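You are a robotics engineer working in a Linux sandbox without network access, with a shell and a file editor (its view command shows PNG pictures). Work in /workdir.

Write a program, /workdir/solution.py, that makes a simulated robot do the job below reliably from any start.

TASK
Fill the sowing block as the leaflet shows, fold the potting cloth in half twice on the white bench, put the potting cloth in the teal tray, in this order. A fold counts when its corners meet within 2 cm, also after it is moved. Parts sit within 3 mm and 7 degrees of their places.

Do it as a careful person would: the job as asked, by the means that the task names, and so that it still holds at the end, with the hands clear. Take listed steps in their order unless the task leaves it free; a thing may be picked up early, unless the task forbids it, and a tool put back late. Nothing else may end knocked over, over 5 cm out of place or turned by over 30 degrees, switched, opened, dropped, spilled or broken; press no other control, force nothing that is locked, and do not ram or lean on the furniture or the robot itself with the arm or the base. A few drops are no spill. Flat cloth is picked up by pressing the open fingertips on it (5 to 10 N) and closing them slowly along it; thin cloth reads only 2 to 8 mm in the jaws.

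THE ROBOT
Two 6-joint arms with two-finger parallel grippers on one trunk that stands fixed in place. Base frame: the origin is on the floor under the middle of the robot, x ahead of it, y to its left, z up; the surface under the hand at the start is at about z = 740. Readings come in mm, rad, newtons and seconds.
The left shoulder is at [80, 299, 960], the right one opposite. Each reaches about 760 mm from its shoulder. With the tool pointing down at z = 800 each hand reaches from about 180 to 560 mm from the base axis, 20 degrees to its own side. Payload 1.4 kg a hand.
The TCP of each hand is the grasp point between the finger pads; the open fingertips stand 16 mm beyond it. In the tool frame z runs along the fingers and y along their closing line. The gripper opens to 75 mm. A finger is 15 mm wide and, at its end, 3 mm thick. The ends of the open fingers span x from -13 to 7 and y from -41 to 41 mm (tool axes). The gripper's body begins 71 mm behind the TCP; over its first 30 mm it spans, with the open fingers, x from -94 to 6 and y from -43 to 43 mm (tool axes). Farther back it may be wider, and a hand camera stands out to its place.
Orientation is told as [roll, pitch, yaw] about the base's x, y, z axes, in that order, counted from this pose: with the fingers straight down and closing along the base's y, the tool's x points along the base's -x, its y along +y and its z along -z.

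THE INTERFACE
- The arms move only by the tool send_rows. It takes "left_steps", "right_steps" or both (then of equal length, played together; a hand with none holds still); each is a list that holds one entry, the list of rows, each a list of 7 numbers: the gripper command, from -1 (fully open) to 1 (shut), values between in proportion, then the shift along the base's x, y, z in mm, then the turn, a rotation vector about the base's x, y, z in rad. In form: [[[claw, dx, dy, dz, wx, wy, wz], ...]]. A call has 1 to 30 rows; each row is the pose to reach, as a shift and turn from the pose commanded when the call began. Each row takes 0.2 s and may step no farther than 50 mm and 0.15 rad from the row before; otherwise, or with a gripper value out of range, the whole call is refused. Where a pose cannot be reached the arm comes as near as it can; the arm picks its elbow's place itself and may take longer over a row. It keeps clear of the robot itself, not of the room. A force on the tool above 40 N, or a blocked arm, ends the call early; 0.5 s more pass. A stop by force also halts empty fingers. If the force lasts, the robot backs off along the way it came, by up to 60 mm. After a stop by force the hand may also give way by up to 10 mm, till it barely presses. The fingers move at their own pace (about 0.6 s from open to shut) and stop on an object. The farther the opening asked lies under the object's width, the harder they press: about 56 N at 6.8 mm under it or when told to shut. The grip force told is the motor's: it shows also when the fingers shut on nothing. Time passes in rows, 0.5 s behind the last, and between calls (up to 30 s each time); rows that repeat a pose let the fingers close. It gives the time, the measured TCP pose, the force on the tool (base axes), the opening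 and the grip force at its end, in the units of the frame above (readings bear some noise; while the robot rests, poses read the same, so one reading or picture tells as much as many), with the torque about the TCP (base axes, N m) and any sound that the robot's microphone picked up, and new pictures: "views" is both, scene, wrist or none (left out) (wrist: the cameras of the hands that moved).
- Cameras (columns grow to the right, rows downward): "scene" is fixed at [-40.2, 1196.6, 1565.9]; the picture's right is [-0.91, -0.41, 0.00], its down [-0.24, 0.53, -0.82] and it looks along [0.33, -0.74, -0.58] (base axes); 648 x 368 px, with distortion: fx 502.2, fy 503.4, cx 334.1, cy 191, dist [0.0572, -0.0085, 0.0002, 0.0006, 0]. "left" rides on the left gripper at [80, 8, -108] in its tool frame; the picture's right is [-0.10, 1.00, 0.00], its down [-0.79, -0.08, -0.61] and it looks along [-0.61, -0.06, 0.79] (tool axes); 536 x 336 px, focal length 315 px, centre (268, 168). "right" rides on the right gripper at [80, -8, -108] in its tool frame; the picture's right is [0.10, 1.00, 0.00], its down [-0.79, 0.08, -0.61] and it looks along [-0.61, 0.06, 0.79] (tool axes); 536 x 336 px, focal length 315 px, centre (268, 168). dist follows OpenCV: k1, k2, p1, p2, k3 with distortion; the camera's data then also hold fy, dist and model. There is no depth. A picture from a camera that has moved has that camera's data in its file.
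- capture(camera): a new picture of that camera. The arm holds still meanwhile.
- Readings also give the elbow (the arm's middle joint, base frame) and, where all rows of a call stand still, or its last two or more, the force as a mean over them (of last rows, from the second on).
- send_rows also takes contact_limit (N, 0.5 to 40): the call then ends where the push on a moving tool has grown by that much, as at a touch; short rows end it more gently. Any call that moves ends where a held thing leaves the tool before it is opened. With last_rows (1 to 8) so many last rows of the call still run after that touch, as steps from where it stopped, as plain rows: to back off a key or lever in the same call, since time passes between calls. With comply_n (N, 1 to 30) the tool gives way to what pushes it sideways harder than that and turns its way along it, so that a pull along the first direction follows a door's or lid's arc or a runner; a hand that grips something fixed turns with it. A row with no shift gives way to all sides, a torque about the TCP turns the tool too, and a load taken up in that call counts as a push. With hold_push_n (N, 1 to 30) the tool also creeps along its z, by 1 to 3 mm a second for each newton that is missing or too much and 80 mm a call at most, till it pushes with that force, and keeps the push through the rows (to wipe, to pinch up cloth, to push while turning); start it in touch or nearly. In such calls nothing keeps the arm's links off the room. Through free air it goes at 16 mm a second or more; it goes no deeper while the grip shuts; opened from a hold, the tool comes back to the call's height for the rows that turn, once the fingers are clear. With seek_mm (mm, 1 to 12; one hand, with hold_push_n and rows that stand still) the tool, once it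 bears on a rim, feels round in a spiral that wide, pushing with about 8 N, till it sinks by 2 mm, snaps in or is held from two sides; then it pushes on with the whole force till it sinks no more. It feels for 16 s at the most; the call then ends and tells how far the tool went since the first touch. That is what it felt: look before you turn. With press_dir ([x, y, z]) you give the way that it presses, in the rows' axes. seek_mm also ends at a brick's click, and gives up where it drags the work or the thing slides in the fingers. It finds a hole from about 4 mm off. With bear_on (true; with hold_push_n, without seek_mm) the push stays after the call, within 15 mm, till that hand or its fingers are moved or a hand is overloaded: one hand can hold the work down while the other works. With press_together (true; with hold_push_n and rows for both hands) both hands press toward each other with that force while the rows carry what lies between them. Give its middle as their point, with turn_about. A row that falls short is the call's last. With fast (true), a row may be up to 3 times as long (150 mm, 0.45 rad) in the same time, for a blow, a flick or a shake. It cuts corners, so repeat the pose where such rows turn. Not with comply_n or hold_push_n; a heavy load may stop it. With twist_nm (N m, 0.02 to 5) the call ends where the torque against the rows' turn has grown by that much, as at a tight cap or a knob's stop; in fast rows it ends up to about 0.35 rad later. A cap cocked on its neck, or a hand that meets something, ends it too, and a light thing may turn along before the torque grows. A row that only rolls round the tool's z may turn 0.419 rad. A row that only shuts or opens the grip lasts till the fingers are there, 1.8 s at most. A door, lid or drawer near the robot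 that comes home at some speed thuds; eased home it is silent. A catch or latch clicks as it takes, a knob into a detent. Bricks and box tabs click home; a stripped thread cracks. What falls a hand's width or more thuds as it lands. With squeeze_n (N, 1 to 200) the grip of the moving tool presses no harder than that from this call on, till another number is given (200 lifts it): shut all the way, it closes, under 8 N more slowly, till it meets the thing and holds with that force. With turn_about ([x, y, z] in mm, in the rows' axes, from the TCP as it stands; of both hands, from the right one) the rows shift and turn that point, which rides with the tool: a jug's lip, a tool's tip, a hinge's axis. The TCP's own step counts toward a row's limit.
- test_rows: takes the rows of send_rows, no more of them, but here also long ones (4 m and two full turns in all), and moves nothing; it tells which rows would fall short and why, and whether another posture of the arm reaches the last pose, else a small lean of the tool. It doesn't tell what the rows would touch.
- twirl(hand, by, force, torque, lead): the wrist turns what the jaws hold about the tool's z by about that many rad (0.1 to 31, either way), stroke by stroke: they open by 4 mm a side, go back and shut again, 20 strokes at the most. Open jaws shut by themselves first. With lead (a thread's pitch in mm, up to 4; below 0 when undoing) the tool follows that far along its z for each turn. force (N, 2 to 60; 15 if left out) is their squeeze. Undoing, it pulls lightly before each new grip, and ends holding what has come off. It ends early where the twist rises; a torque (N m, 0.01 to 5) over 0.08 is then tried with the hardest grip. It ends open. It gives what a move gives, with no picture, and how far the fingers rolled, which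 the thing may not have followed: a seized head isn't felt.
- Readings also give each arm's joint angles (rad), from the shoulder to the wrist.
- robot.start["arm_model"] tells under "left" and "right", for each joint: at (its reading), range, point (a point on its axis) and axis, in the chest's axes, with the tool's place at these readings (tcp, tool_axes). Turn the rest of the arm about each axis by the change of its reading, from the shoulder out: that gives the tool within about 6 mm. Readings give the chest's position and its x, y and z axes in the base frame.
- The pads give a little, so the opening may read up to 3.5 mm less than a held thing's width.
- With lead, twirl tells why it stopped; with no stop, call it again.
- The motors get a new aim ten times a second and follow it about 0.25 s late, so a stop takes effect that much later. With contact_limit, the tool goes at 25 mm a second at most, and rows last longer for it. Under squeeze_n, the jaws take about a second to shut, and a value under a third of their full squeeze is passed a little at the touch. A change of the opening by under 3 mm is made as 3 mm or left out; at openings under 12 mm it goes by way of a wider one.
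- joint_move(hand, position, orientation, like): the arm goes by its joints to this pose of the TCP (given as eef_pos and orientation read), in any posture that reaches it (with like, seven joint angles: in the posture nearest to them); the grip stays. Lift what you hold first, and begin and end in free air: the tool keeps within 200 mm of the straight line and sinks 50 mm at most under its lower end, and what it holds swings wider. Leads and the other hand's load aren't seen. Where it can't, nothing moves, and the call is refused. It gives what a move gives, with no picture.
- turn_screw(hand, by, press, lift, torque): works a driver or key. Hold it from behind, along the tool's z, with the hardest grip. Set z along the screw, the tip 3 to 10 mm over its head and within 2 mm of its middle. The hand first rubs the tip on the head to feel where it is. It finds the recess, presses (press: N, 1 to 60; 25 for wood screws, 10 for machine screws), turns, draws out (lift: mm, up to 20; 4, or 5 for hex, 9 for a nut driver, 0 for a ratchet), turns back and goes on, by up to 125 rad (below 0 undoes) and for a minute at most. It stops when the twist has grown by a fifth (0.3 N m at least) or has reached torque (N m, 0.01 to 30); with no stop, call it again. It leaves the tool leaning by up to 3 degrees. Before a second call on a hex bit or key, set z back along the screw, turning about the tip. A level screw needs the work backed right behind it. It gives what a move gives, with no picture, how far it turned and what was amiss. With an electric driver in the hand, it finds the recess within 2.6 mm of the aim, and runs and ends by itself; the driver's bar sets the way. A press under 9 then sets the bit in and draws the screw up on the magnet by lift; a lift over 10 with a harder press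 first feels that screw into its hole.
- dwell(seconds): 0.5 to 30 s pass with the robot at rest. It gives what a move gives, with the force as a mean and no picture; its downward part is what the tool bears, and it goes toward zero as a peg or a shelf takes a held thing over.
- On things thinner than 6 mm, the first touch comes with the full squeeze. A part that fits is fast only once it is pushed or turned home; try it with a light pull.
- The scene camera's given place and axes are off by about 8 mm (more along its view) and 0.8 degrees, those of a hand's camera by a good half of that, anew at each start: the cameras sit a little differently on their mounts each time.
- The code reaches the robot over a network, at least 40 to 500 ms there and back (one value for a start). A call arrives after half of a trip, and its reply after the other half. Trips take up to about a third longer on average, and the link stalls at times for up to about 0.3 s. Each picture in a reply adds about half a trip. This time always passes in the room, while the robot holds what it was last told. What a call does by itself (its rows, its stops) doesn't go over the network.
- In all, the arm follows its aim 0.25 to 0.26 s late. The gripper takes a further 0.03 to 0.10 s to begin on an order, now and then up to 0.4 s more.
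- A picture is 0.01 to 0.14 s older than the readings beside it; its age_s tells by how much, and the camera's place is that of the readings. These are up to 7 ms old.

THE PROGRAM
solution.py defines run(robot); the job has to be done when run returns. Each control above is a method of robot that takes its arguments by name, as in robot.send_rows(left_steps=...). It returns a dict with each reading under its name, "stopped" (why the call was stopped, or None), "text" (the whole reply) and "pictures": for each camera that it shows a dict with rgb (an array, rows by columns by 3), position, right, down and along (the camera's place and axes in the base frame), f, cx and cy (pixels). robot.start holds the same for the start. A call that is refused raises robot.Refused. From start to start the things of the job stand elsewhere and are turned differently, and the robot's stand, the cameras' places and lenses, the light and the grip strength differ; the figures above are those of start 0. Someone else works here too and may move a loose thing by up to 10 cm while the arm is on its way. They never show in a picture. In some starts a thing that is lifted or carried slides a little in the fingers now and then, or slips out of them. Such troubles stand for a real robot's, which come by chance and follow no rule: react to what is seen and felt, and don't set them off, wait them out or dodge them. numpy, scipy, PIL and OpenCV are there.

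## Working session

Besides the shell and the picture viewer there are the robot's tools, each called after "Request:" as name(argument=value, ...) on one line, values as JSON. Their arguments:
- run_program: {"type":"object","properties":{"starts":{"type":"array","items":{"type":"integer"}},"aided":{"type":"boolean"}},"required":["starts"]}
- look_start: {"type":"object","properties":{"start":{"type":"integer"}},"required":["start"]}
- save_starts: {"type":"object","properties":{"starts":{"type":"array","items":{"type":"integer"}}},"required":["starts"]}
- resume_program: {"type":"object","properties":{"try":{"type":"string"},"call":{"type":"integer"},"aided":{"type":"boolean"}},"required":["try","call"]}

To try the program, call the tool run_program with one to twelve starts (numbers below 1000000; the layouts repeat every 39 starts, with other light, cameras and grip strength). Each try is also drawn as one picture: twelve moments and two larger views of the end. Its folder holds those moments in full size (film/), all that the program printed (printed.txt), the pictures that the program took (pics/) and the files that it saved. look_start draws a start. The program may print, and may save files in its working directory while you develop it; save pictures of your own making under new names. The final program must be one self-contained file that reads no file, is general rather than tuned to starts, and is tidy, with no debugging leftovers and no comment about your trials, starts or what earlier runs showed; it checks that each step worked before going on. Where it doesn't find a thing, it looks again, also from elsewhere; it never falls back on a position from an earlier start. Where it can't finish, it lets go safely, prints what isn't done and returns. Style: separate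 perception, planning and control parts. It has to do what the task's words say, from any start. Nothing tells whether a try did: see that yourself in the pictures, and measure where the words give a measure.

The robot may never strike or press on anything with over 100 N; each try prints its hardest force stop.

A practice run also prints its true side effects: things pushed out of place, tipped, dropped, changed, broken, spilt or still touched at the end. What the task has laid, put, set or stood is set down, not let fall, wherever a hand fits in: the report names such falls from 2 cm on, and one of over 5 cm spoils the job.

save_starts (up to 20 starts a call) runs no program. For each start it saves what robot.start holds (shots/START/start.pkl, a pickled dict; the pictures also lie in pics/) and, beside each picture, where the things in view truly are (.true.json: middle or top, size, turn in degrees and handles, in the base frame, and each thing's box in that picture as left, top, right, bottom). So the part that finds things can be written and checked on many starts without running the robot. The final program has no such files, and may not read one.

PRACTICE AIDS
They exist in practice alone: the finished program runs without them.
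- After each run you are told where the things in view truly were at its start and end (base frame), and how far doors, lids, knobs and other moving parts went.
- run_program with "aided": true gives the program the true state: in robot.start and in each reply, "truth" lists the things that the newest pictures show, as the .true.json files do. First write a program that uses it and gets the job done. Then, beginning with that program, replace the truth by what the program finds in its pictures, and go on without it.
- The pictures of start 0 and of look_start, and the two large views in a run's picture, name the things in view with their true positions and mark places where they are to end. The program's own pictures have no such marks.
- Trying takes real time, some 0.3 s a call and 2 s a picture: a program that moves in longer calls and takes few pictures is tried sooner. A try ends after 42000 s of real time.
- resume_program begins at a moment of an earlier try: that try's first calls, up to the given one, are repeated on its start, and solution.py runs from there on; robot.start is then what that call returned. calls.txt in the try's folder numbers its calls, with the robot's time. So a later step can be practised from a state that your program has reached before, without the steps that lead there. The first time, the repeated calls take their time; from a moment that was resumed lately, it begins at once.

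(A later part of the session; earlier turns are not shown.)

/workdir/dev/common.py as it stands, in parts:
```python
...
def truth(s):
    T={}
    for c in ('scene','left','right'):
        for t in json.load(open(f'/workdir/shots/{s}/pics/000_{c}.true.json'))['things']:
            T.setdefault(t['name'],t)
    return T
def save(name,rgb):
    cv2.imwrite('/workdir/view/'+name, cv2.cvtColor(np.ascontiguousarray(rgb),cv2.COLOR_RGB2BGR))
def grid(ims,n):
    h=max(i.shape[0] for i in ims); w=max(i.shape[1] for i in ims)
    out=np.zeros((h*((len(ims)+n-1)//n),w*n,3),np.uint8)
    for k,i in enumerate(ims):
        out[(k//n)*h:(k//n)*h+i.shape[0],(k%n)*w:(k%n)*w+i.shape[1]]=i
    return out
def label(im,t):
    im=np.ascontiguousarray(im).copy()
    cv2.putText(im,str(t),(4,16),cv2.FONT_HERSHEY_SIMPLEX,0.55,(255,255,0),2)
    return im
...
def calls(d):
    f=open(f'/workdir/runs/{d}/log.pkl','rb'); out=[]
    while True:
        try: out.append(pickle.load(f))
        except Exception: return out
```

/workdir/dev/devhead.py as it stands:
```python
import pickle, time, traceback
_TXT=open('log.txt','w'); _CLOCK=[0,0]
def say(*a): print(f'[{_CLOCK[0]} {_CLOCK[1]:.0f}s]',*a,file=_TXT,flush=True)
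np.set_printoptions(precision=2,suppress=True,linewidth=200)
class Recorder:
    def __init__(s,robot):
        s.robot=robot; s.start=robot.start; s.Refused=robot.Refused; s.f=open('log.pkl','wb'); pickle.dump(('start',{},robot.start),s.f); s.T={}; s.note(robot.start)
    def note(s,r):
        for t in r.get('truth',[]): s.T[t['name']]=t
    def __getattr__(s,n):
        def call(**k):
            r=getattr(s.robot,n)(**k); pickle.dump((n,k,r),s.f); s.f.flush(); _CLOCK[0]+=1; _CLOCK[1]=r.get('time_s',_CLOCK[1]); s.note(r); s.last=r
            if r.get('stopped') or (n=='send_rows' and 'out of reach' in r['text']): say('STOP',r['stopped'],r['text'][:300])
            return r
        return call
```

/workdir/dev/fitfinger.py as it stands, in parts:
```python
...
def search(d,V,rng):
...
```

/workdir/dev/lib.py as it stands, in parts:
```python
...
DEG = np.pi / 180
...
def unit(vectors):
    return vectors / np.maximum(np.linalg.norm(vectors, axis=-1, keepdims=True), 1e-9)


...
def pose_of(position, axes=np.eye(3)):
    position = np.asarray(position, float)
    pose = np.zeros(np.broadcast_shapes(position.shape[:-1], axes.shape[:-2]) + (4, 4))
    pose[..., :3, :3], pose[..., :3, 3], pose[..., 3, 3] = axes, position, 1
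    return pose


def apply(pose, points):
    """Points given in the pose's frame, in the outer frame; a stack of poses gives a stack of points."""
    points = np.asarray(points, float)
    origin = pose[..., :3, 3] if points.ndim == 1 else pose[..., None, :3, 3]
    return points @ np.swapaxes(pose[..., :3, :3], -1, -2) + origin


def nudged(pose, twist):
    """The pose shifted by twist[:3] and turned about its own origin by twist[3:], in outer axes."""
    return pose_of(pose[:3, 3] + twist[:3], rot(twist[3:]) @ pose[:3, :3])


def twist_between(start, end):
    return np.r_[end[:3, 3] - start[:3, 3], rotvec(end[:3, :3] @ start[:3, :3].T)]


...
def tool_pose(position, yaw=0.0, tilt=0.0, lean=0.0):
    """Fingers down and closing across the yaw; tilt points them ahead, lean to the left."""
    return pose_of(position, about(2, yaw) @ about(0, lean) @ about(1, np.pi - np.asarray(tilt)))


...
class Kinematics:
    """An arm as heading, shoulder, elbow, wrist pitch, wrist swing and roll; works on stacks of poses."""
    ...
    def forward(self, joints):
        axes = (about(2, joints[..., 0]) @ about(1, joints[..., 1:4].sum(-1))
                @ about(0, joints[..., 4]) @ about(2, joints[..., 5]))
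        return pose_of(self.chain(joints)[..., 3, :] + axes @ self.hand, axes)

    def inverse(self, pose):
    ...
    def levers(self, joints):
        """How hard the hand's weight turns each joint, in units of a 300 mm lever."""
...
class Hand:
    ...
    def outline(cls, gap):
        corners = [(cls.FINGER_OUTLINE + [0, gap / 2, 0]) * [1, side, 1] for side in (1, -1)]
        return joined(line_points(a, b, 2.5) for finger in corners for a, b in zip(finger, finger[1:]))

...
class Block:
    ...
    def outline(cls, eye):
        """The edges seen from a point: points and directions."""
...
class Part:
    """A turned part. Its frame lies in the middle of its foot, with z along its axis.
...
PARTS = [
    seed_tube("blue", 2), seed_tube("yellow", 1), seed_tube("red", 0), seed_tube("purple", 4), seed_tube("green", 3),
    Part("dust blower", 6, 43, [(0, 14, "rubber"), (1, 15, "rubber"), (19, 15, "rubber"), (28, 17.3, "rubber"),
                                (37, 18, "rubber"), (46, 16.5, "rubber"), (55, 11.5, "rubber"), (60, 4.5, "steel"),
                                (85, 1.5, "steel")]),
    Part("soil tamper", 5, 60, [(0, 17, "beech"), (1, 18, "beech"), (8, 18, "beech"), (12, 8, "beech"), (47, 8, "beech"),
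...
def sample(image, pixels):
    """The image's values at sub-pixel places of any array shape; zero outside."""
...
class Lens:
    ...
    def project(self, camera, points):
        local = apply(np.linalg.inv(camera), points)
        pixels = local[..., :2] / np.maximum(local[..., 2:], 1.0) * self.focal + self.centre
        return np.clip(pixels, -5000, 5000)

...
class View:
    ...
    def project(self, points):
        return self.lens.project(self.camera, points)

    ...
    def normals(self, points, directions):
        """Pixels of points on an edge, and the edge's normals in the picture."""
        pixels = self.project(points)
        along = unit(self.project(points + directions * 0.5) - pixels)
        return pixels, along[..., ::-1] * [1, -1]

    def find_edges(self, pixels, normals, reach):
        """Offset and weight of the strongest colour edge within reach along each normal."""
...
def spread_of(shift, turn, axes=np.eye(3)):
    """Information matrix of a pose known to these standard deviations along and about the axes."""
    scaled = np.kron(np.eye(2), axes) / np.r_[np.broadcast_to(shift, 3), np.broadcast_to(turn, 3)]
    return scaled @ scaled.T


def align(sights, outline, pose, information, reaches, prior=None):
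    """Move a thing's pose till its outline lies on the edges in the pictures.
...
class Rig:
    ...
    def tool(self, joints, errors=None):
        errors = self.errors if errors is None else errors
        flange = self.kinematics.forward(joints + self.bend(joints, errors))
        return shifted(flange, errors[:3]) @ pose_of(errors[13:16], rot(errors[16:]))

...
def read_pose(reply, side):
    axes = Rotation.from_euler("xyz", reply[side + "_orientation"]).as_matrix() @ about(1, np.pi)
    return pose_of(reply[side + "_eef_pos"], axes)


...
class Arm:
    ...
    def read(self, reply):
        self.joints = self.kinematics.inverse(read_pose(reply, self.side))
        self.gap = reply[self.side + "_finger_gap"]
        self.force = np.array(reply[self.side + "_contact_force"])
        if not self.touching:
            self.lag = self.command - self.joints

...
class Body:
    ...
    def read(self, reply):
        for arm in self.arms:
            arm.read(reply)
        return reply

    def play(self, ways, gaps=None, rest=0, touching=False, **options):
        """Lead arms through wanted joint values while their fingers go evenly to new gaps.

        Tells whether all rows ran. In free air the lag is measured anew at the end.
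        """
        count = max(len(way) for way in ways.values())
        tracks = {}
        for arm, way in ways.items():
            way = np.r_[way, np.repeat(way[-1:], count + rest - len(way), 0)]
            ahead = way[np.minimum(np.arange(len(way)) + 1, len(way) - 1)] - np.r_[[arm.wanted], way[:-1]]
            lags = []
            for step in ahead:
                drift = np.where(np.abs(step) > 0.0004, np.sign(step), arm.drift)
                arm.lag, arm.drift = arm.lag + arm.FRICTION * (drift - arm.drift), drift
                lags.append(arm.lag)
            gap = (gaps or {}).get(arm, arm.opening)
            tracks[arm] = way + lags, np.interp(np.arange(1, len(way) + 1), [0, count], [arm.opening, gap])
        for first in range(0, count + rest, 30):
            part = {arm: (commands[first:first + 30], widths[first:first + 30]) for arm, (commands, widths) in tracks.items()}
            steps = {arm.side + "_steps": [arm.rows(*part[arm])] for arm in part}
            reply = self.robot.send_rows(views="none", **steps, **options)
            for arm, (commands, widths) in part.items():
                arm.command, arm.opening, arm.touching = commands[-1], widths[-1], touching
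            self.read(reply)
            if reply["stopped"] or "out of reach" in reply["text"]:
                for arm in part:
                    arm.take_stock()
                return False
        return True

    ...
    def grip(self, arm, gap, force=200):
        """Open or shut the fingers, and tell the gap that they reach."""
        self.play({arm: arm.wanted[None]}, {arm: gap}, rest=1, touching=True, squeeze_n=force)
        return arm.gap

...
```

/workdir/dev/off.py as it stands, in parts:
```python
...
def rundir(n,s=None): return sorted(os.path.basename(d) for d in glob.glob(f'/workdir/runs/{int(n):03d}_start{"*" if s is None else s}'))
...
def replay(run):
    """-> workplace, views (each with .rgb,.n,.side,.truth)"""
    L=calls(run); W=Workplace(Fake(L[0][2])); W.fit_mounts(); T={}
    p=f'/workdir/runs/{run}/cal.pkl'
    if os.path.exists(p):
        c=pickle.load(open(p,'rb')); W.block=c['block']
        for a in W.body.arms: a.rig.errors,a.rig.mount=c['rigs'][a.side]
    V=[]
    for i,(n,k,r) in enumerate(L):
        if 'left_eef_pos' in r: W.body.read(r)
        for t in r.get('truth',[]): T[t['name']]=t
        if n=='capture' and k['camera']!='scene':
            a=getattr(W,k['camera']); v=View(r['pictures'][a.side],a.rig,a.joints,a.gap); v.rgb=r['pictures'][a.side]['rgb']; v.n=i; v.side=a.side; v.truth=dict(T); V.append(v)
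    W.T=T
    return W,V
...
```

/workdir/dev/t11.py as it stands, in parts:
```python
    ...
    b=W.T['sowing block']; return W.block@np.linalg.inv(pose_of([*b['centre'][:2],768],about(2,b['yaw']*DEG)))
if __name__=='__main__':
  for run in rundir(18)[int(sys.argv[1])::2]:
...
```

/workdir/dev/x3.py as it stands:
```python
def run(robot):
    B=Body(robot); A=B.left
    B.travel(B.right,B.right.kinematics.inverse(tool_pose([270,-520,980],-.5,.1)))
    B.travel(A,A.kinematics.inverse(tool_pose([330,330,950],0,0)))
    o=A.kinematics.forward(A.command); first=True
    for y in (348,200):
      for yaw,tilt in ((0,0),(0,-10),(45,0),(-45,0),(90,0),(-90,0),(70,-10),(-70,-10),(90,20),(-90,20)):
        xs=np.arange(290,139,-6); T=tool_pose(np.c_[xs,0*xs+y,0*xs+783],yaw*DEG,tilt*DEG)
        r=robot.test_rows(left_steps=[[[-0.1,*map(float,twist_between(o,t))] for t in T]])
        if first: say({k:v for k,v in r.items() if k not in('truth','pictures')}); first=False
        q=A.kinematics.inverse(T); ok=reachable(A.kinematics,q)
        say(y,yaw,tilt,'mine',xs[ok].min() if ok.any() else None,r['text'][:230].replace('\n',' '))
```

```bash
cd /workdir && for s in 7 16 12; do echo == $s; grep -E "TROUBLE|FAILED|STOP|Error|^\[.*\] (take|put)|refit|held|  block|gap" runs/019_start$s/log.txt | grep -B2 -E "TROUBLE|FAILED|STOP|Error" | cut -c1-190 | awk '!s[substr($0,index($0,"]"))]++' | head -n 32; done; tail -n 12 runs/019_start16/log.txt | cut -c1-200
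```

```text
== 7
[133 239s] take red seed tube [292.92 318.16 790.  ] yaw -55 slant 45 room 39 gap 43.0
[136 245s]   refit red seed tube [-8.04 -8.91  0.01] 0.0 0.38 21
[136 245s] TROUBLE the red seed tube is not where it was
[167 299s] take red seed tube [292.66 318.44 790.  ] yaw -55 slant 45 room 39 gap 43.0
[170 306s]   refit red seed tube [-10.47  -7.53  -0.05] 0.0 0.21 28
[219 393s] take red seed tube [292.6  318.55 790.  ] yaw -55 slant 45 room 39 gap 43.0
[223 406s]   refit red seed tube [-8.79 -9.62  0.03] 0.0 0.39 18
[270 491s] take red seed tube [292.37 318.58 790.  ] yaw -55 slant 45 room 39 gap 43.0
[274 505s]   refit red seed tube [-8.72 -7.82 -0.04] 0.0 0.32 25
[304 559s] FAILED the red seed tube is not in its hole
--
[355 643s]   held [ 0.22 -0.03 -0.21 -0.03  0.56  0.04] 0.7 gap 23.2
[355 643s]   block [0. 0. 0. 0. 0. 0.] 0.0 0
[355 643s] TROUBLE the block is not where it was
[403 717s] take soil tamper [307.66 245.34 800.  ] yaw -32 slant 20 room 37 gap 41.0
[406 723s]   refit soil tamper [ 7.67 -5.26  0.09] 0.45 0.31 113
[406 723s] TROUBLE the soil tamper is not where it was
[437 777s] take soil tamper [307.47 245.29 800.  ] yaw -32 slant 20 room 37 gap 41.0
[440 784s]   refit soil tamper [ 8.61 -5.6   0.12] 0.49 0.37 113
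[474 844s]   block [-0.51 -0.07 -0.01  0.05 -0.01  0.02] 0.75 76
[482 858s]   refit soil tamper [7.47 4.09 0.12] 0.45 0.34 114
[535 940s]   held [ 1.06  0.01 -1.93 -0.02  2.03  0.02] 0.69 gap 27.8
[535 940s]   block [ 3.91 -0.11  0.33  0.01 -0.04 -0.31] 0.38 40
[544 951s]   held [-0.07  0.03  0.04 -0.03  0.29  0.04] 0.68 gap 27.8
[544 951s]   block [-0.8  -0.77  0.02 -0.01  0.06 -0.43] 0.71 79
[556 970s] TROUBLE the dropper bottle does not go down
[565 980s]   held [ 0.37  0.06 -0.84 -0.03  0.97  0.05] 0.69 gap 27.8
[565 980s]   block [-1.26 -0.68  0.18 -0.12  0.08 -0.08] 0.67 70
[576 996s]   held [ -4.12  -0.11 -10.55  -0.09  21.2    0.27] 0.54 gap 27.8
[576 996s] FAILED the dropper bottle is not in its hole
== 16
[152 256s]   block [ 0.21  1.02 -0.13  0.24 -0.01  0.2 ] 0.98 137
[164 274s]   refit yellow seed tube [ 5.51  5.35 -0.12] 0.44 0.43 122
[164 274s] TROUBLE the yellow seed tube is not where it was
KeyError: <<run_path>.Part object at 0x7f8a4ea70e10>
== 12
[85 133s]   block [ 0.81 -0.51 -1.2   0.12  0.1   0.25] 0.82 226
[92 143s]   refit blue seed tube [ 3.56 -1.3   0.13] 0.0 0.98 49
[92 143s] TROUBLE the blue seed tube is not where it was
[93 143s] take yellow seed tube [377.17 239.16 790.  ] yaw 39 slant 55 room 26 gap 43.0
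[96 149s]   refit yellow seed tube [-8.95 -9.44  0.06] 0.0 0.37 19
[96 149s] TROUBLE the yellow seed tube is not where it was
[112 170s] take yellow seed tube [376.85 239.5  790.  ] yaw 39 slant 55 room 26 gap 43.0
[115 181s]   refit yellow seed tube [-11.29 -10.27  -0.04] 0.0 0.2 15
[131 202s] take yellow seed tube [376.59 239.41 790.  ] yaw 39 slant 55 room 26 gap 43.0
[134 212s]   refit yellow seed tube [ -9.16 -10.16   0.04] 0.0 0.37 19
[150 234s] take yellow seed tube [376.79 239.47 790.  ] yaw 39 slant 55 room 26 gap 43.0
[153 244s]   refit yellow seed tube [-10.42 -10.8   -0.05] 0.0 0.32 19
[169 266s] FAILED the yellow seed tube is not in its hole
--
[189 295s]   held [ 0.66  0.27 -1.15 -0.41  2.48  0.42] 0.68 gap 22.9
[189 295s]   block [-0.09  0.07 -1.5   0.15 -0.05 -0.06] 0.86 168
[201 312s] TROUBLE the red seed tube does not go down
[210 319s]   block [-0.59 -1.33 -1.24  0.07  0.02 -0.06] 0.88 145
[225 337s]   refit red seed tube [-10.41 -11.71  -0.  ] 0.0 0.48 25
[225 337s] TROUBLE the red seed tube is not where it was
[241 359s]   held [ 0.1  -0.42 -0.16  0.18 -0.05 -0.21] 0.79 gap 23.3
[241 359s]   block [0. 0. 0. 0. 0. 0.] 0.0 0
[241 359s] TROUBLE the block is not where it was
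[259 378s] take green seed tube [333.55 115.44 790.  ] yaw -54 slant 55 room 26 gap 43.0
[262 383s]   refit green seed tube [-7.95 -6.4  -0.08] 0.0 0.24 29
[262 383s] TROUBLE the green seed tube is not where it was
[279 403s] take green seed tube [333.06 115.34 790.  ] yaw -64 slant 55 room 26 gap 43.0
[282 415s]   refit green seed tube [-9.2  -8.1  -0.06] 0.0 0.28 40
[298 434s] take green seed tube [332.76 114.71 790.  ] yaw -64 slant 55 room 26 gap 43.0
[301 446s]   refit green seed tube [-8.07 -7.96 -0.05] 0.0 0.22 37
[317 465s] take green seed tube [333.41 115.26 790.  ] yaw -54 slant 55 room 26 gap 43.0
[320 476s]   refit green seed tube [-7.75 -8.36 -0.01] 0.0 0.31 45
[164 274s] Traceback (most recent call last):
  File "solution.py", line 1318, in run
    try: F.seat(part)
         ~~~~~~^^^^^^
  File "solution.py", line 1285, in seat
    self.take(part)
    ~~~~~~~~~^^^^^^
  File "solution.py", line 1201, in take
    planned, way = self.workplace.places[part], self.plan_take(part)
                   ~~~~~~~~~~~~~~~~~~~~~^^^^^^
KeyError: <<run_path>.Part object at 0x7f8a4ea70e10>
```

```bash
cd /workdir && cat >> dev/devhead.py <<'E'
def mark(view,tag,outline=None,pose=None,usable=None,pts=()):
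    im=(view.edges**2-8).clip(0,255)
    if usable is not None: im[usable<.5]=im[usable<.5]*[1,.75,1]+[20,0,20]
    im=im.clip(0,255).astype(np.uint8)
    if outline is not None: pts=apply(pose,outline(apply(np.linalg.inv(pose),view.camera[:3,3]))[0])
    for u in (view.project(np.array(pts))+.5 if len(pts) else ()):
        if 0<=u[0]<im.shape[1] and 0<=u[1]<im.shape[0]: im[int(u[1]),int(u[0])]=(0,255,255)
    cv2.imwrite(f'm{_CLOCK[0]:04d}_{tag}.jpg',np.ascontiguousarray(im[::-1,::-1,::-1]),[1,92])
E
cat > dev/pic.py <<'E'
"""pic.py RUN n1 n2 ... : raw pictures of those calls (or marks, with prefix m) -> view/a.png"""
import sys,glob; from common import *
run=sys.argv[1]; ims=[]; L=None
for a in sys.argv[2:]:
    if a[0]=='m':
        n,_,t=a[1:].partition(':')
        for f in sorted(glob.glob(f'/workdir/runs/{run}/m{int(n):04d}_{t}*.jpg')): ims.append(label(cv2.imread(f)[...,::-1],f.split('/')[-1][:-4]))
    else:
        L=L or calls(run)
        for c,p in L[int(a)][2]['pictures'].items(): ims.append(label(p['rgb'] if c=='scene' else p['rgb'][::-1,::-1],a+c))
save('a.png',grid(ims,3 if len(ims)>4 else 2))
E
grep -n -A14 "put dropper" runs/019_start7/log.txt | cut -c1-150 | sed -n 5,34p; cd dev; python3 pic.py 019_start7 406 482 535 544 547 576
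```

```text
262-[537 942s]   held [ 0.51  0.02 -0.79 -0.04  1.45  0.04] 0.7 gap 27.8
263:[538 942s] put dropper bottle True [594.29 213.54 787.95] yaw -39 slant 51 room 12
264-[541 946s]   held [ 0.24  0.13 -0.28 -0.08  0.58  0.11] 0.68 gap 27.8
265-[541 946s]   block [ 1.25  0.53  0.32 -0.02 -0.01 -0.  ] 0.71 38
266-[544 951s]   held [-0.07  0.03  0.04 -0.03  0.29  0.04] 0.68 gap 27.8
267-[544 951s]   block [-0.8  -0.77  0.02 -0.01  0.06 -0.43] 0.71 79
268-[545 953s]    settle [ 0.84 -0.29  0.5 ] [-0.16 -0.17 -0.02]
269-[546 954s]    settle [-1.01 -0.23 -1.23] [0.05 0.11 0.16]
270-[547 955s]    settle [1.14 1.05 1.31] [-0.08 -0.09  0.21]
271-[548 957s]    settle [ 1.02 -1.51  0.01] [ 0.06 -0.27 -0.22]
272-[549 958s]    settle [-1.52  0.71 -1.23] [-0.14  0.26  0.06]
273-[550 959s]    settle [-1.71 -0.07 -0.62] [-0.    0.37 -0.07]
274-[551 960s]    settle [ 1.71 -0.47  1.79] [-0.01 -0.14 -0.06]
275-[552 962s]    settle [1.91 1.15 1.8 ] [ 0.05 -0.18  0.03]
276-[554 965s]   down [0.78 1.31 4.06] [-1.1 -0.2  1.1]
277-[555 967s]   down [ 5.88 -3.05 20.71] [-4.9  1.2  7.2]
--
280:[559 972s] put dropper bottle True [594.31 213.41 788.25] yaw -39 slant 57 room 12
281-[562 975s]   held [ 0.75 -0.05 -1.22  0.    1.67 -0.01] 0.65 gap 27.8
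282-[562 975s]   block [ 0.87  0.62  0.05 -0.01  0.02  0.34] 0.94 16
283-[565 980s]   held [ 0.37  0.06 -0.84 -0.03  0.97  0.05] 0.69 gap 27.8
284-[565 980s]   block [-1.26 -0.68  0.18 -0.12  0.08 -0.08] 0.67 70
285-[566 982s]    settle [ 0.16  1.   -0.55] [-0.12  0.08  0.2 ]
286-[567 984s]    settle [ 0.12 -0.09 -0.24] [ 0.13 -0.12 -0.12]
287-[568 985s]   down [ 0.39 -0.54  3.41] [-4.4  1.4  2.1]
288-[569 988s]   down [ 8.75 -5.41 21.17] [-1.9  1.7  5.1]
289-[570 991s] TROUBLE the dropper bottle does not go down
290-[572 992s]   held [ 1.27  0.08 -1.69 -0.05  0.92  0.09] 0.46 gap 27.8
291:[573 992s] put dropper bottle True [594.17 213.28 788.18] yaw -49 slant 59 room 12
292-[576 996s]   held [ -4.12  -0.11 -10.55  -0.09  21.2    0.27] 0.54 gap 27.8
```

View /workdir/view/a.png

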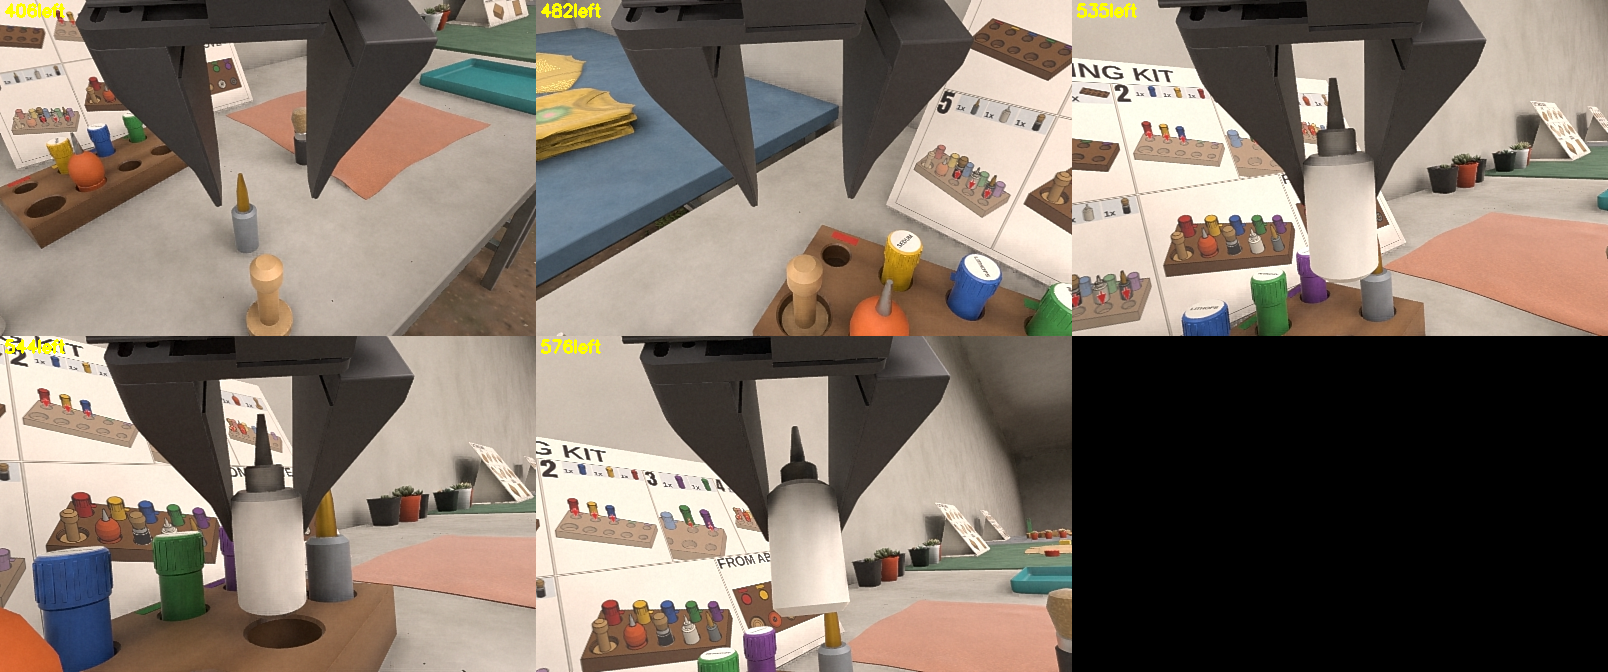

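```bash
cd /workdir/dev && cat > t13.py <<'E'
from off import *
D=[]
for run in rundir(19):
    L=calls(run); K=Kinematics(L[0][2],'left'); q=K.inverse(read_pose(L[0][2],'left')); cmd=K.forward(q); prev=None
    for i,(n,k,r) in enumerate(L[1:],1):
        if n=='send_rows' and 'left_steps' in k:
            rows=np.array(k['left_steps'][0]); c0=K.inverse(cmd); cs=np.array([K.inverse(nudged(cmd,x[1:])) for x in rows]); cmd=nudged(cmd,rows[-1,1:]); q1=K.inverse(read_pose(r,'left'))
            if np.linalg.norm(rows[-1,1:4])<16 and abs(rows[0,0]-rows[-1,0])<.01 and len(rows)<7 and 'squeeze_n' not in k and np.abs(rows[-1,1:]).max()>0: D.append(np.c_[c0-q,cs[-1]-c0,q1-q,cs[-1]-q1,K.levers(q)/1000]*1000)
            q=q1
        elif 'left_eef_pos' in r: q=K.inverse(read_pose(r,'left'))
D=np.array(D); print(D.shape)
import matplotlib; matplotlib.use('Agg'); import matplotlib.pyplot as plt
f,ax=plt.subplots(2,6,figsize=(18,6.5))
for j in range(6):
    lag,dc,dq,lag1,lev=D[:,j].T
    ax[0,j].scatter(lag+dc,dq,c=lag,s=8,cmap='coolwarm'); ax[0,j].set_xlim(-25,25); ax[0,j].set_ylim(-25,25); ax[0,j].grid(); ax[0,j].set_title(f'J{j+1} dq vs cmd-q0')
    ax[1,j].scatter(dq,lag1,c=lev,s=8); ax[1,j].set_xlim(-25,25); ax[1,j].set_ylim(-15,15); ax[1,j].grid(); ax[1,j].set_title('lag after vs dq')
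plt.tight_layout(); plt.savefig('/workdir/view/a.png',dpi=85)
E
python3 t13.py
```

```text
(138, 6, 5)Traceback (most recent call last):
  File "/workdir/dev/t13.py", line 12, in <module>
    import matplotlib; matplotlib.use('Agg'); import matplotlib.pyplot as plt
    ^^^^^^^^^^^^^^^^^
ModuleNotFoundError: No module named 'matplotlib'
```

```bash
cd /workdir/dev && cat >> common.py <<'E'
def scatter(x,y,c=None,xl=None,yl=None,title='',size=260,step=None):
    x,y=np.asarray(x,float),np.asarray(y,float); xl=xl or (x.min(),x.max()); yl=yl or (y.min(),y.max()); im=np.full((size,size,3),255,np.uint8)
    f=lambda a,b:(int((a-xl[0])/(xl[1]-xl[0])*size),int(size-(b-yl[0])/(yl[1]-yl[0])*size))
    if step:
        for a in np.arange(np.ceil(xl[0]/step)*step,xl[1],step): cv2.line(im,f(a,yl[0]),f(a,yl[1]),(225,)*3 if a else (120,)*3)
        for a in np.arange(np.ceil(yl[0]/step)*step,yl[1],step): cv2.line(im,f(xl[0],a),f(xl[1],a),(225,)*3 if a else (120,)*3)
    c=np.zeros(len(x)) if c is None else (np.asarray(c,float)-np.min(c))/(np.ptp(c)+1e-9)
    for a,b,k in zip(x,y,c): cv2.circle(im,f(a,b),2,(int(255*k),0,int(255*(1-k))),-1)
    cv2.rectangle(im,(0,0),(size-1,size-1),(0,0,0)); cv2.putText(im,title,(4,14),0,.45,(0,0,0)); return im
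E
python3 - <<'E'
s=open('t13.py').read(); s=s[:s.index('import matplotlib')]
s+='''from common import scatter
A=[];B=[]
for j in range(6):
    lag,dc,dq,lag1,lev=D[:,j].T
    A.append(scatter(lag+dc,dq,lag,(-25,25),(-25,25),f'J{j+1} dq vs cmd-q0',step=5)); B.append(scatter(dq,lag1,lev,(-25,25),(-15,15),'lag after vs dq',step=5))
save('a.png',grid(A+B,6))
'''
open('t13.py','w').write(s)
E
python3 t13.py
```

```text
(138, 6, 5)
```

View /workdir/view/a.png

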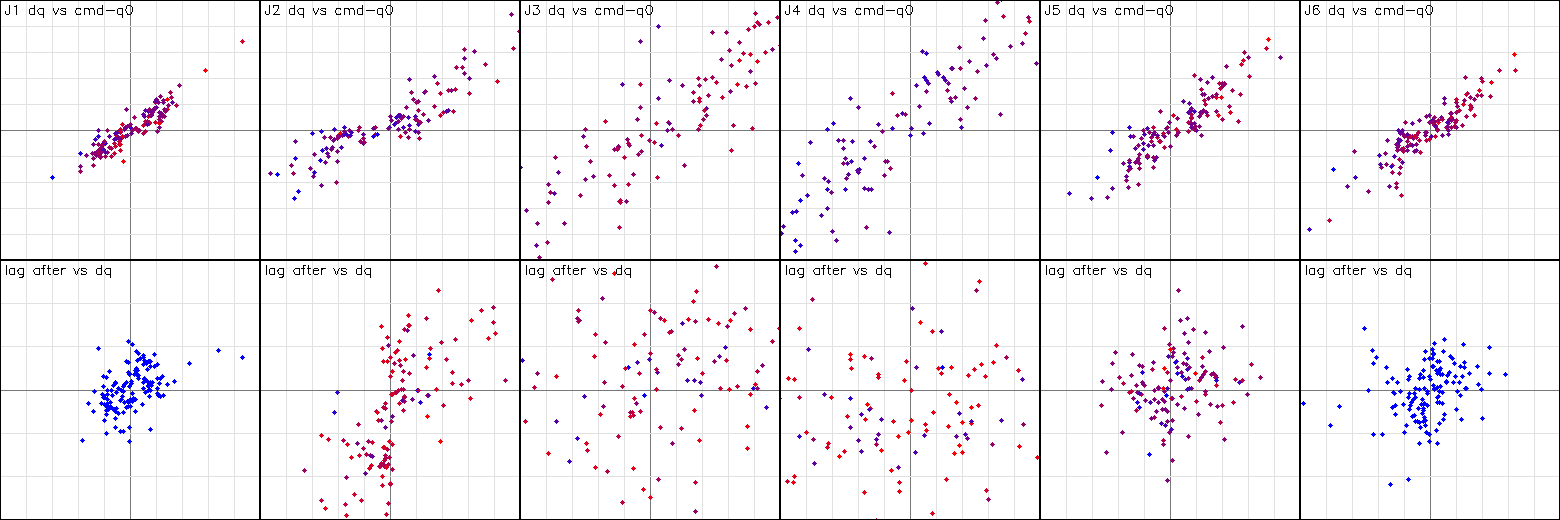

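```bash
cd /workdir/dev && cat > t14.py <<'E'
from off import *
import re
def held_views(run):
    W,V=replay(run); V={v.n:v for v in V}; out=[]; lines=open(f'/workdir/runs/{run}/log.txt').read().split('\n'); part=None
    for l in lines:
        m=re.match(r'\[(\d+) \d+s\] +(\w+) (.*)',l)
        if not m: continue
        n,w,rest=int(m[1]),m[2],m[3]
        if w=='take': part=next(p for p in PARTS if rest.startswith(p.name)); slant=float(re.search(r'slant (-?\d+)',rest)[1])*DEG; k=0
        if w=='gap': pos=np.array(re.search(r'\[(.*)\]',rest)[1].split(),float)*[1,0,1]
        if w=='held' and k<3:
            k+=1; out.append((part,V[n],pose_of(pos,tool_pose([0,0,0],0,slant)[:3,:3].T),slant))
        if w=='TROUBLE': k=9
    return out
def strip(v,part,T,k=4):
    p=apply(T,[0,0,44]); w=unit(v.camera[:3,3]-p); r=unit(np.cross(T[:3,2],w)); u=np.cross(w,r)
    A,Z=np.meshgrid(np.arange(-24,24,1/k),np.arange(50,-54,-1/k)); im=sample(v.rgb,v.project(p+A[...,None]*r+Z[...,None]*u)); im=(255*(im/255.)**.7).astype(np.uint8)
    P=apply(T,part.outline(apply(np.linalg.inv(T),v.camera[:3,3]))[0]); D=P-v.camera[:3,3]; Q=v.camera[:3,3]+D*(((p-v.camera[:3,3])@w)/(D@w))[:,None]-p
    for q in Q: im[int(np.clip((50-q@u)*k+.5,0,len(im)-1)),int(np.clip((q@r+24)*k+.5,0,im.shape[1]-1))]=(0,255,255)
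    return im
if __name__=='__main__':
    H=sum((held_views(r) for r in rundir(19)),[]); ims=[]
    for part in [PARTS[0],PARTS[1]]+PARTS[5:]:
        I=sorted([h for h in H if h[0] is part],key=lambda h:h[3])
        for _,v,held,sl in (I[0],I[-1]):
            f=align([(v,v.free)],part.outline,v.tool@held,spread_of([2,.8,2],.4*DEG,v.tool[:3,:3]),(5,3,2,1.5)); d=twist_between(held,np.linalg.inv(v.tool)@f.pose)
            ims.append(label(strip(v,part,f.pose),f'{sl/DEG:.0f} {f.support:.2f} {d[0]:.1f} {d[2]:.1f}'))
    save('a.png',grid(ims,7))
E
python3 t14.py
```

```text
(no output)
```

View /workdir/view/a.png

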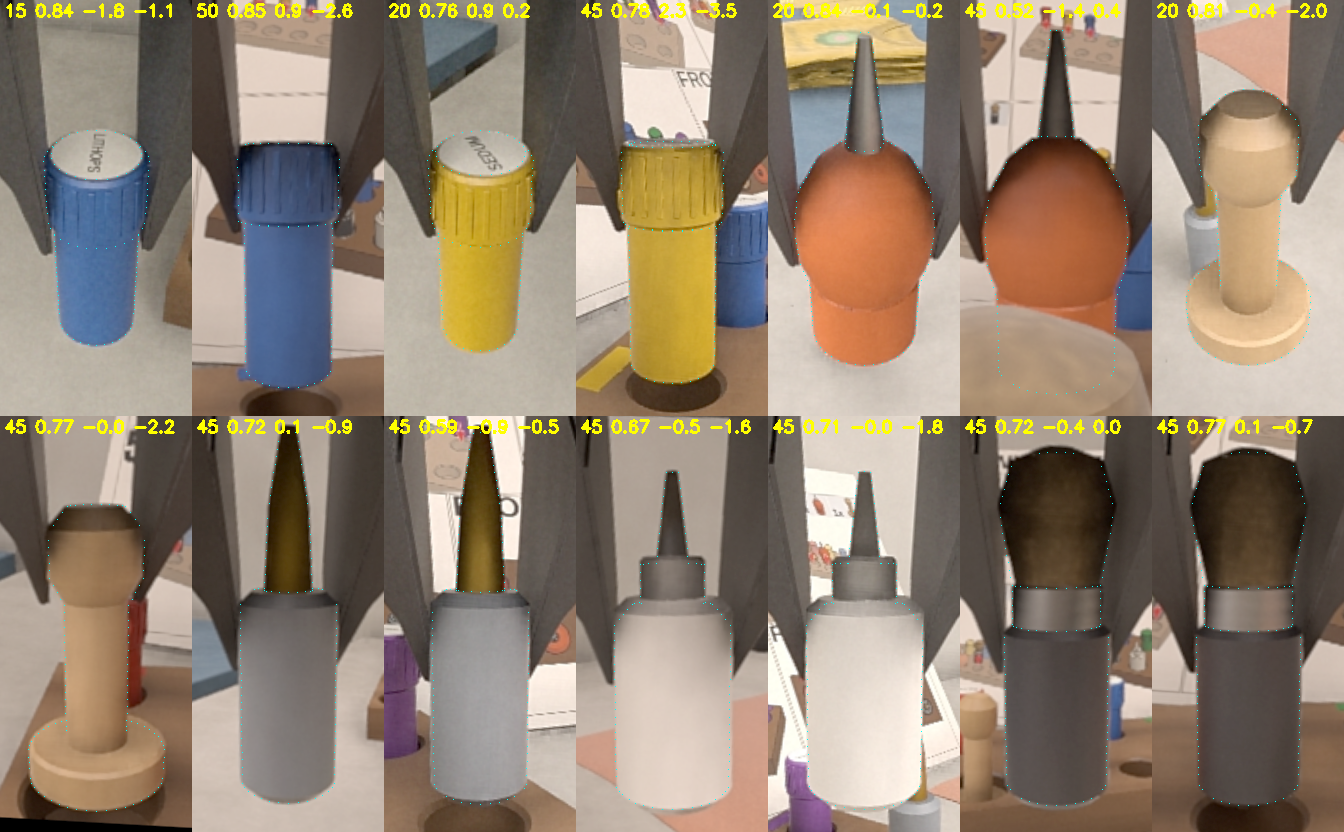

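```bash
cd /workdir/dev && grep -h "gap .* held" ../runs/019_*/log.txt | awk '{print $4}' | tr '\n' ' '; python3 -c "
from common import *
T=truth(0)
for k,t in T.items(): print(k,t.get('size'),t.get('foot_top_z'))
" | head -n 12; cat > t15.py <<'E'
from t14 import *
from scipy.spatial import cKDTree
H=sum((held_views(r) for r in rundir(19)),[])
INIT={0:[(0,10),(1,11),(39,11),(39.1,11.6),(40,12.3),(56,12.3),(58,10.6)],
5:[(0,14),(1,15),(19,15),(23,15.8),(28,17.3),(37,18),(46,16.5),(55,11.5),(60,4.5),(85,1.5)],
6:[(0,17),(1,18),(7,18),(8,17),(12,8),(47,8),(54,11.5),(65,11.5),(71,7)],
7:[(0,11),(1,12),(47,12),(50.5,9),(50.6,6),(70,5),(88,2)],
8:[(0,12.5),(2,14.5),(43,14.5),(47,10),(47.1,8.3),(57,8.3),(57.1,4),(79,1.6)],
9:[(0,12),(1,13),(39,13),(42,11),(52,11),(70,14),(80,11),(83,5)]}
MAT={0:['blue']*6+['label'],5:['rubber']*8+['steel']*2,6:['beech']*9,7:['grey']*4+['brass']*3,8:['milky']*8,9:['black']*3+['steel']+['bristle']*4}
ims=[]
for idx,init in INIT.items():
    P0=PARTS[idx]; I=[h for h in H if (h[0] is P0 or (idx==0 and h[0] in PARTS[:5]))][:24]; x0=np.array(init,float).ravel(); x=x0.copy()
    mk=lambda x:Part(P0.name,0,0,[(z,r,m) for (z,r),m in zip(x.reshape(-1,2),MAT[idx])])
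    sd=np.full(len(x0),.8); sd[0]=sd[-2]=.02
    for j in range(1,len(init)-1):
        if init[j+1][0]-init[j][0]<.2: sd[2*j]=sd[2*j+2]=.6
    for it in range(5):
        part=mk(x); A=np.diag(1/sd**2); g=A@(x-x0); sup=[]; dd=[]
        for _,v,held,sl in I:
            info=spread_of([1.5,.8,1.5],.4*DEG,v.tool[:3,:3]); f=align([(v,v.free)],part.outline,v.tool@held,info,(4,2,1.5)); sup.append(f.support); dd.append(twist_between(held,np.linalg.inv(v.tool)@f.pose)/[1,1,1,DEG,DEG,DEG])
            def proj(part,T):
                p,d=part.outline(apply(np.linalg.inv(T),v.camera[:3,3])); return v.normals(apply(T,p),d@T[:3,:3].T)
            px,nm=proj(part,f.pose); ok=sample(v.free,px)>.99; px,nm=px[ok],nm[ok]; off,w=v.find_edges(px,nm,2.); tg=px+nm*off[:,None]; w=w**2/(1+(off/.6)**2)
            def res(part,T):
                p,n=proj(part,T); k=cKDTree(np.c_[p,4*np.abs(n)]).query(np.c_[px,4*np.abs(nm)])[1]; return ((p[k]-tg)*n[k]).sum(1)*np.sign((n[k]*nm).sum(1))
            r0=res(part,f.pose); J=np.array([(res(mk(x+e*.03),f.pose)-r0)/.03 for e in np.eye(len(x))]).T.clip(-4,4)
            Jp=np.array([(res(part,nudged(f.pose,e))-r0)/e.sum() for e in np.diag([.02]*3+[2e-4]*3)]).T; bad=np.abs(Jp[:,:3]).max(1)>5; w[bad]=0
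            Hp=Jp.T*w@Jp+info*3; B=J.T*w@Jp; gp=Jp.T*w@r0+3*info@twist_between(v.tool@held,f.pose)
            A+=(J.T*w@J-B@np.linalg.solve(Hp,B.T))/3; g+=(J.T*w@r0-B@np.linalg.solve(Hp,gp))/3
        x=x-np.linalg.solve(A,g); z=x[::2]; x[::2]=np.maximum.accumulate(z-.1*np.arange(len(z)))+.1*np.arange(len(z))
    print(P0.name,len(I),np.round(np.mean(sup),2),np.mean(dd,0),[tuple(map(float,r)) for r in x.reshape(-1,2).round(1)],flush=True)
E
python3 t15.py
```

```text
23.1 22.9 23.3 34.5 21.8 22.5 27.6 24.7 23.2 23.5 23.5 22.7 23.2 23.2 34.8 21.9 22.7 27.8 sowing block [256.0, 116.0, 28.0] [740.0, 768.0]
red seed tube [24.0, 24.0, 58.0] [740.0, 798.0]
yellow seed tube [24.0, 24.0, 58.0] [740.0, 798.0]
blue seed tube [24.0, 24.0, 58.0] [740.0, 798.0]
green seed tube [24.0, 24.0, 58.0] [740.0, 798.0]
purple seed tube [24.0, 24.0, 58.0] [740.0, 798.0]
soil tamper [36.0, 36.0, 71.0] [740.0, 811.0]
dust blower [36.0, 34.0, 85.0] [740.0, 825.0]
leaf brush [28.0, 28.0, 83.0] [740.0, 823.0]
dropper bottle [29.0, 29.0, 80.0] [740.0, 820.0]
seedling dibber [24.0, 24.0, 88.0] [740.0, 828.0]
potting cloth None None
blue seed tube 24 0.73 [ 0.15 -0.07 -0.63 -0.03 -0.03  0.01] [(-0.0, 11.2), (1.0, 11.1), (38.9, 11.1), (39.2, 11.6), (40.0, 12.3), (56.0, 12.3), (58.0, 10.7)]
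dust blower 6 0.86 [-0.13  0.07 -0.03 -0.17 -0.03  0.07] [(-0.0, 14.1), (1.2, 15.0), (19.0, 15.1), (23.1, 15.2), (28.1, 17.1), (37.0, 18.0), (46.1, 16.8), (55.4, 11.6), (60.0, 4.6), (85.0, 1.3)]
soil tamper 6 0.83 [-0.84 -0.2  -1.   -0.02 -0.03 -0.05] [(-0.0, 17.5), (0.7, 18.2), (8.3, 18.2), (8.4, 17.0), (12.1, 8.2), (47.0, 8.0), (54.0, 11.4), (65.1, 11.6), (71.0, 7.6)]
seedling dibber 6 0.83 [-0.24  0.23 -0.6  -0.54 -0.11  0.54] [(-0.0, 11.0), (1.6, 12.3), (47.0, 12.5), (50.6, 8.9), (50.7, 6.0), (70.2, 5.0), (88.0, 2.2)]
dropper bottle 5 0.8 [-0.32 -0.36 -0.61  0.2   0.04 -0.2 ] [(0.0, 12.4), (1.6, 14.9), (43.0, 14.9), (47.1, 10.1), (47.2, 8.0), (56.9, 8.0), (57.1, 4.1), (79.0, 1.6)]
leaf brush 3 0.85 [-0.19 -0.2  -0.03 -0.01  0.01  0.01] [(0.0, 11.8), (0.8, 13.1), (39.0, 13.1), (42.2, 10.9), (51.7, 11.0), (70.0, 14.0), (80.1, 11.0), (83.0, 5.0)]
```

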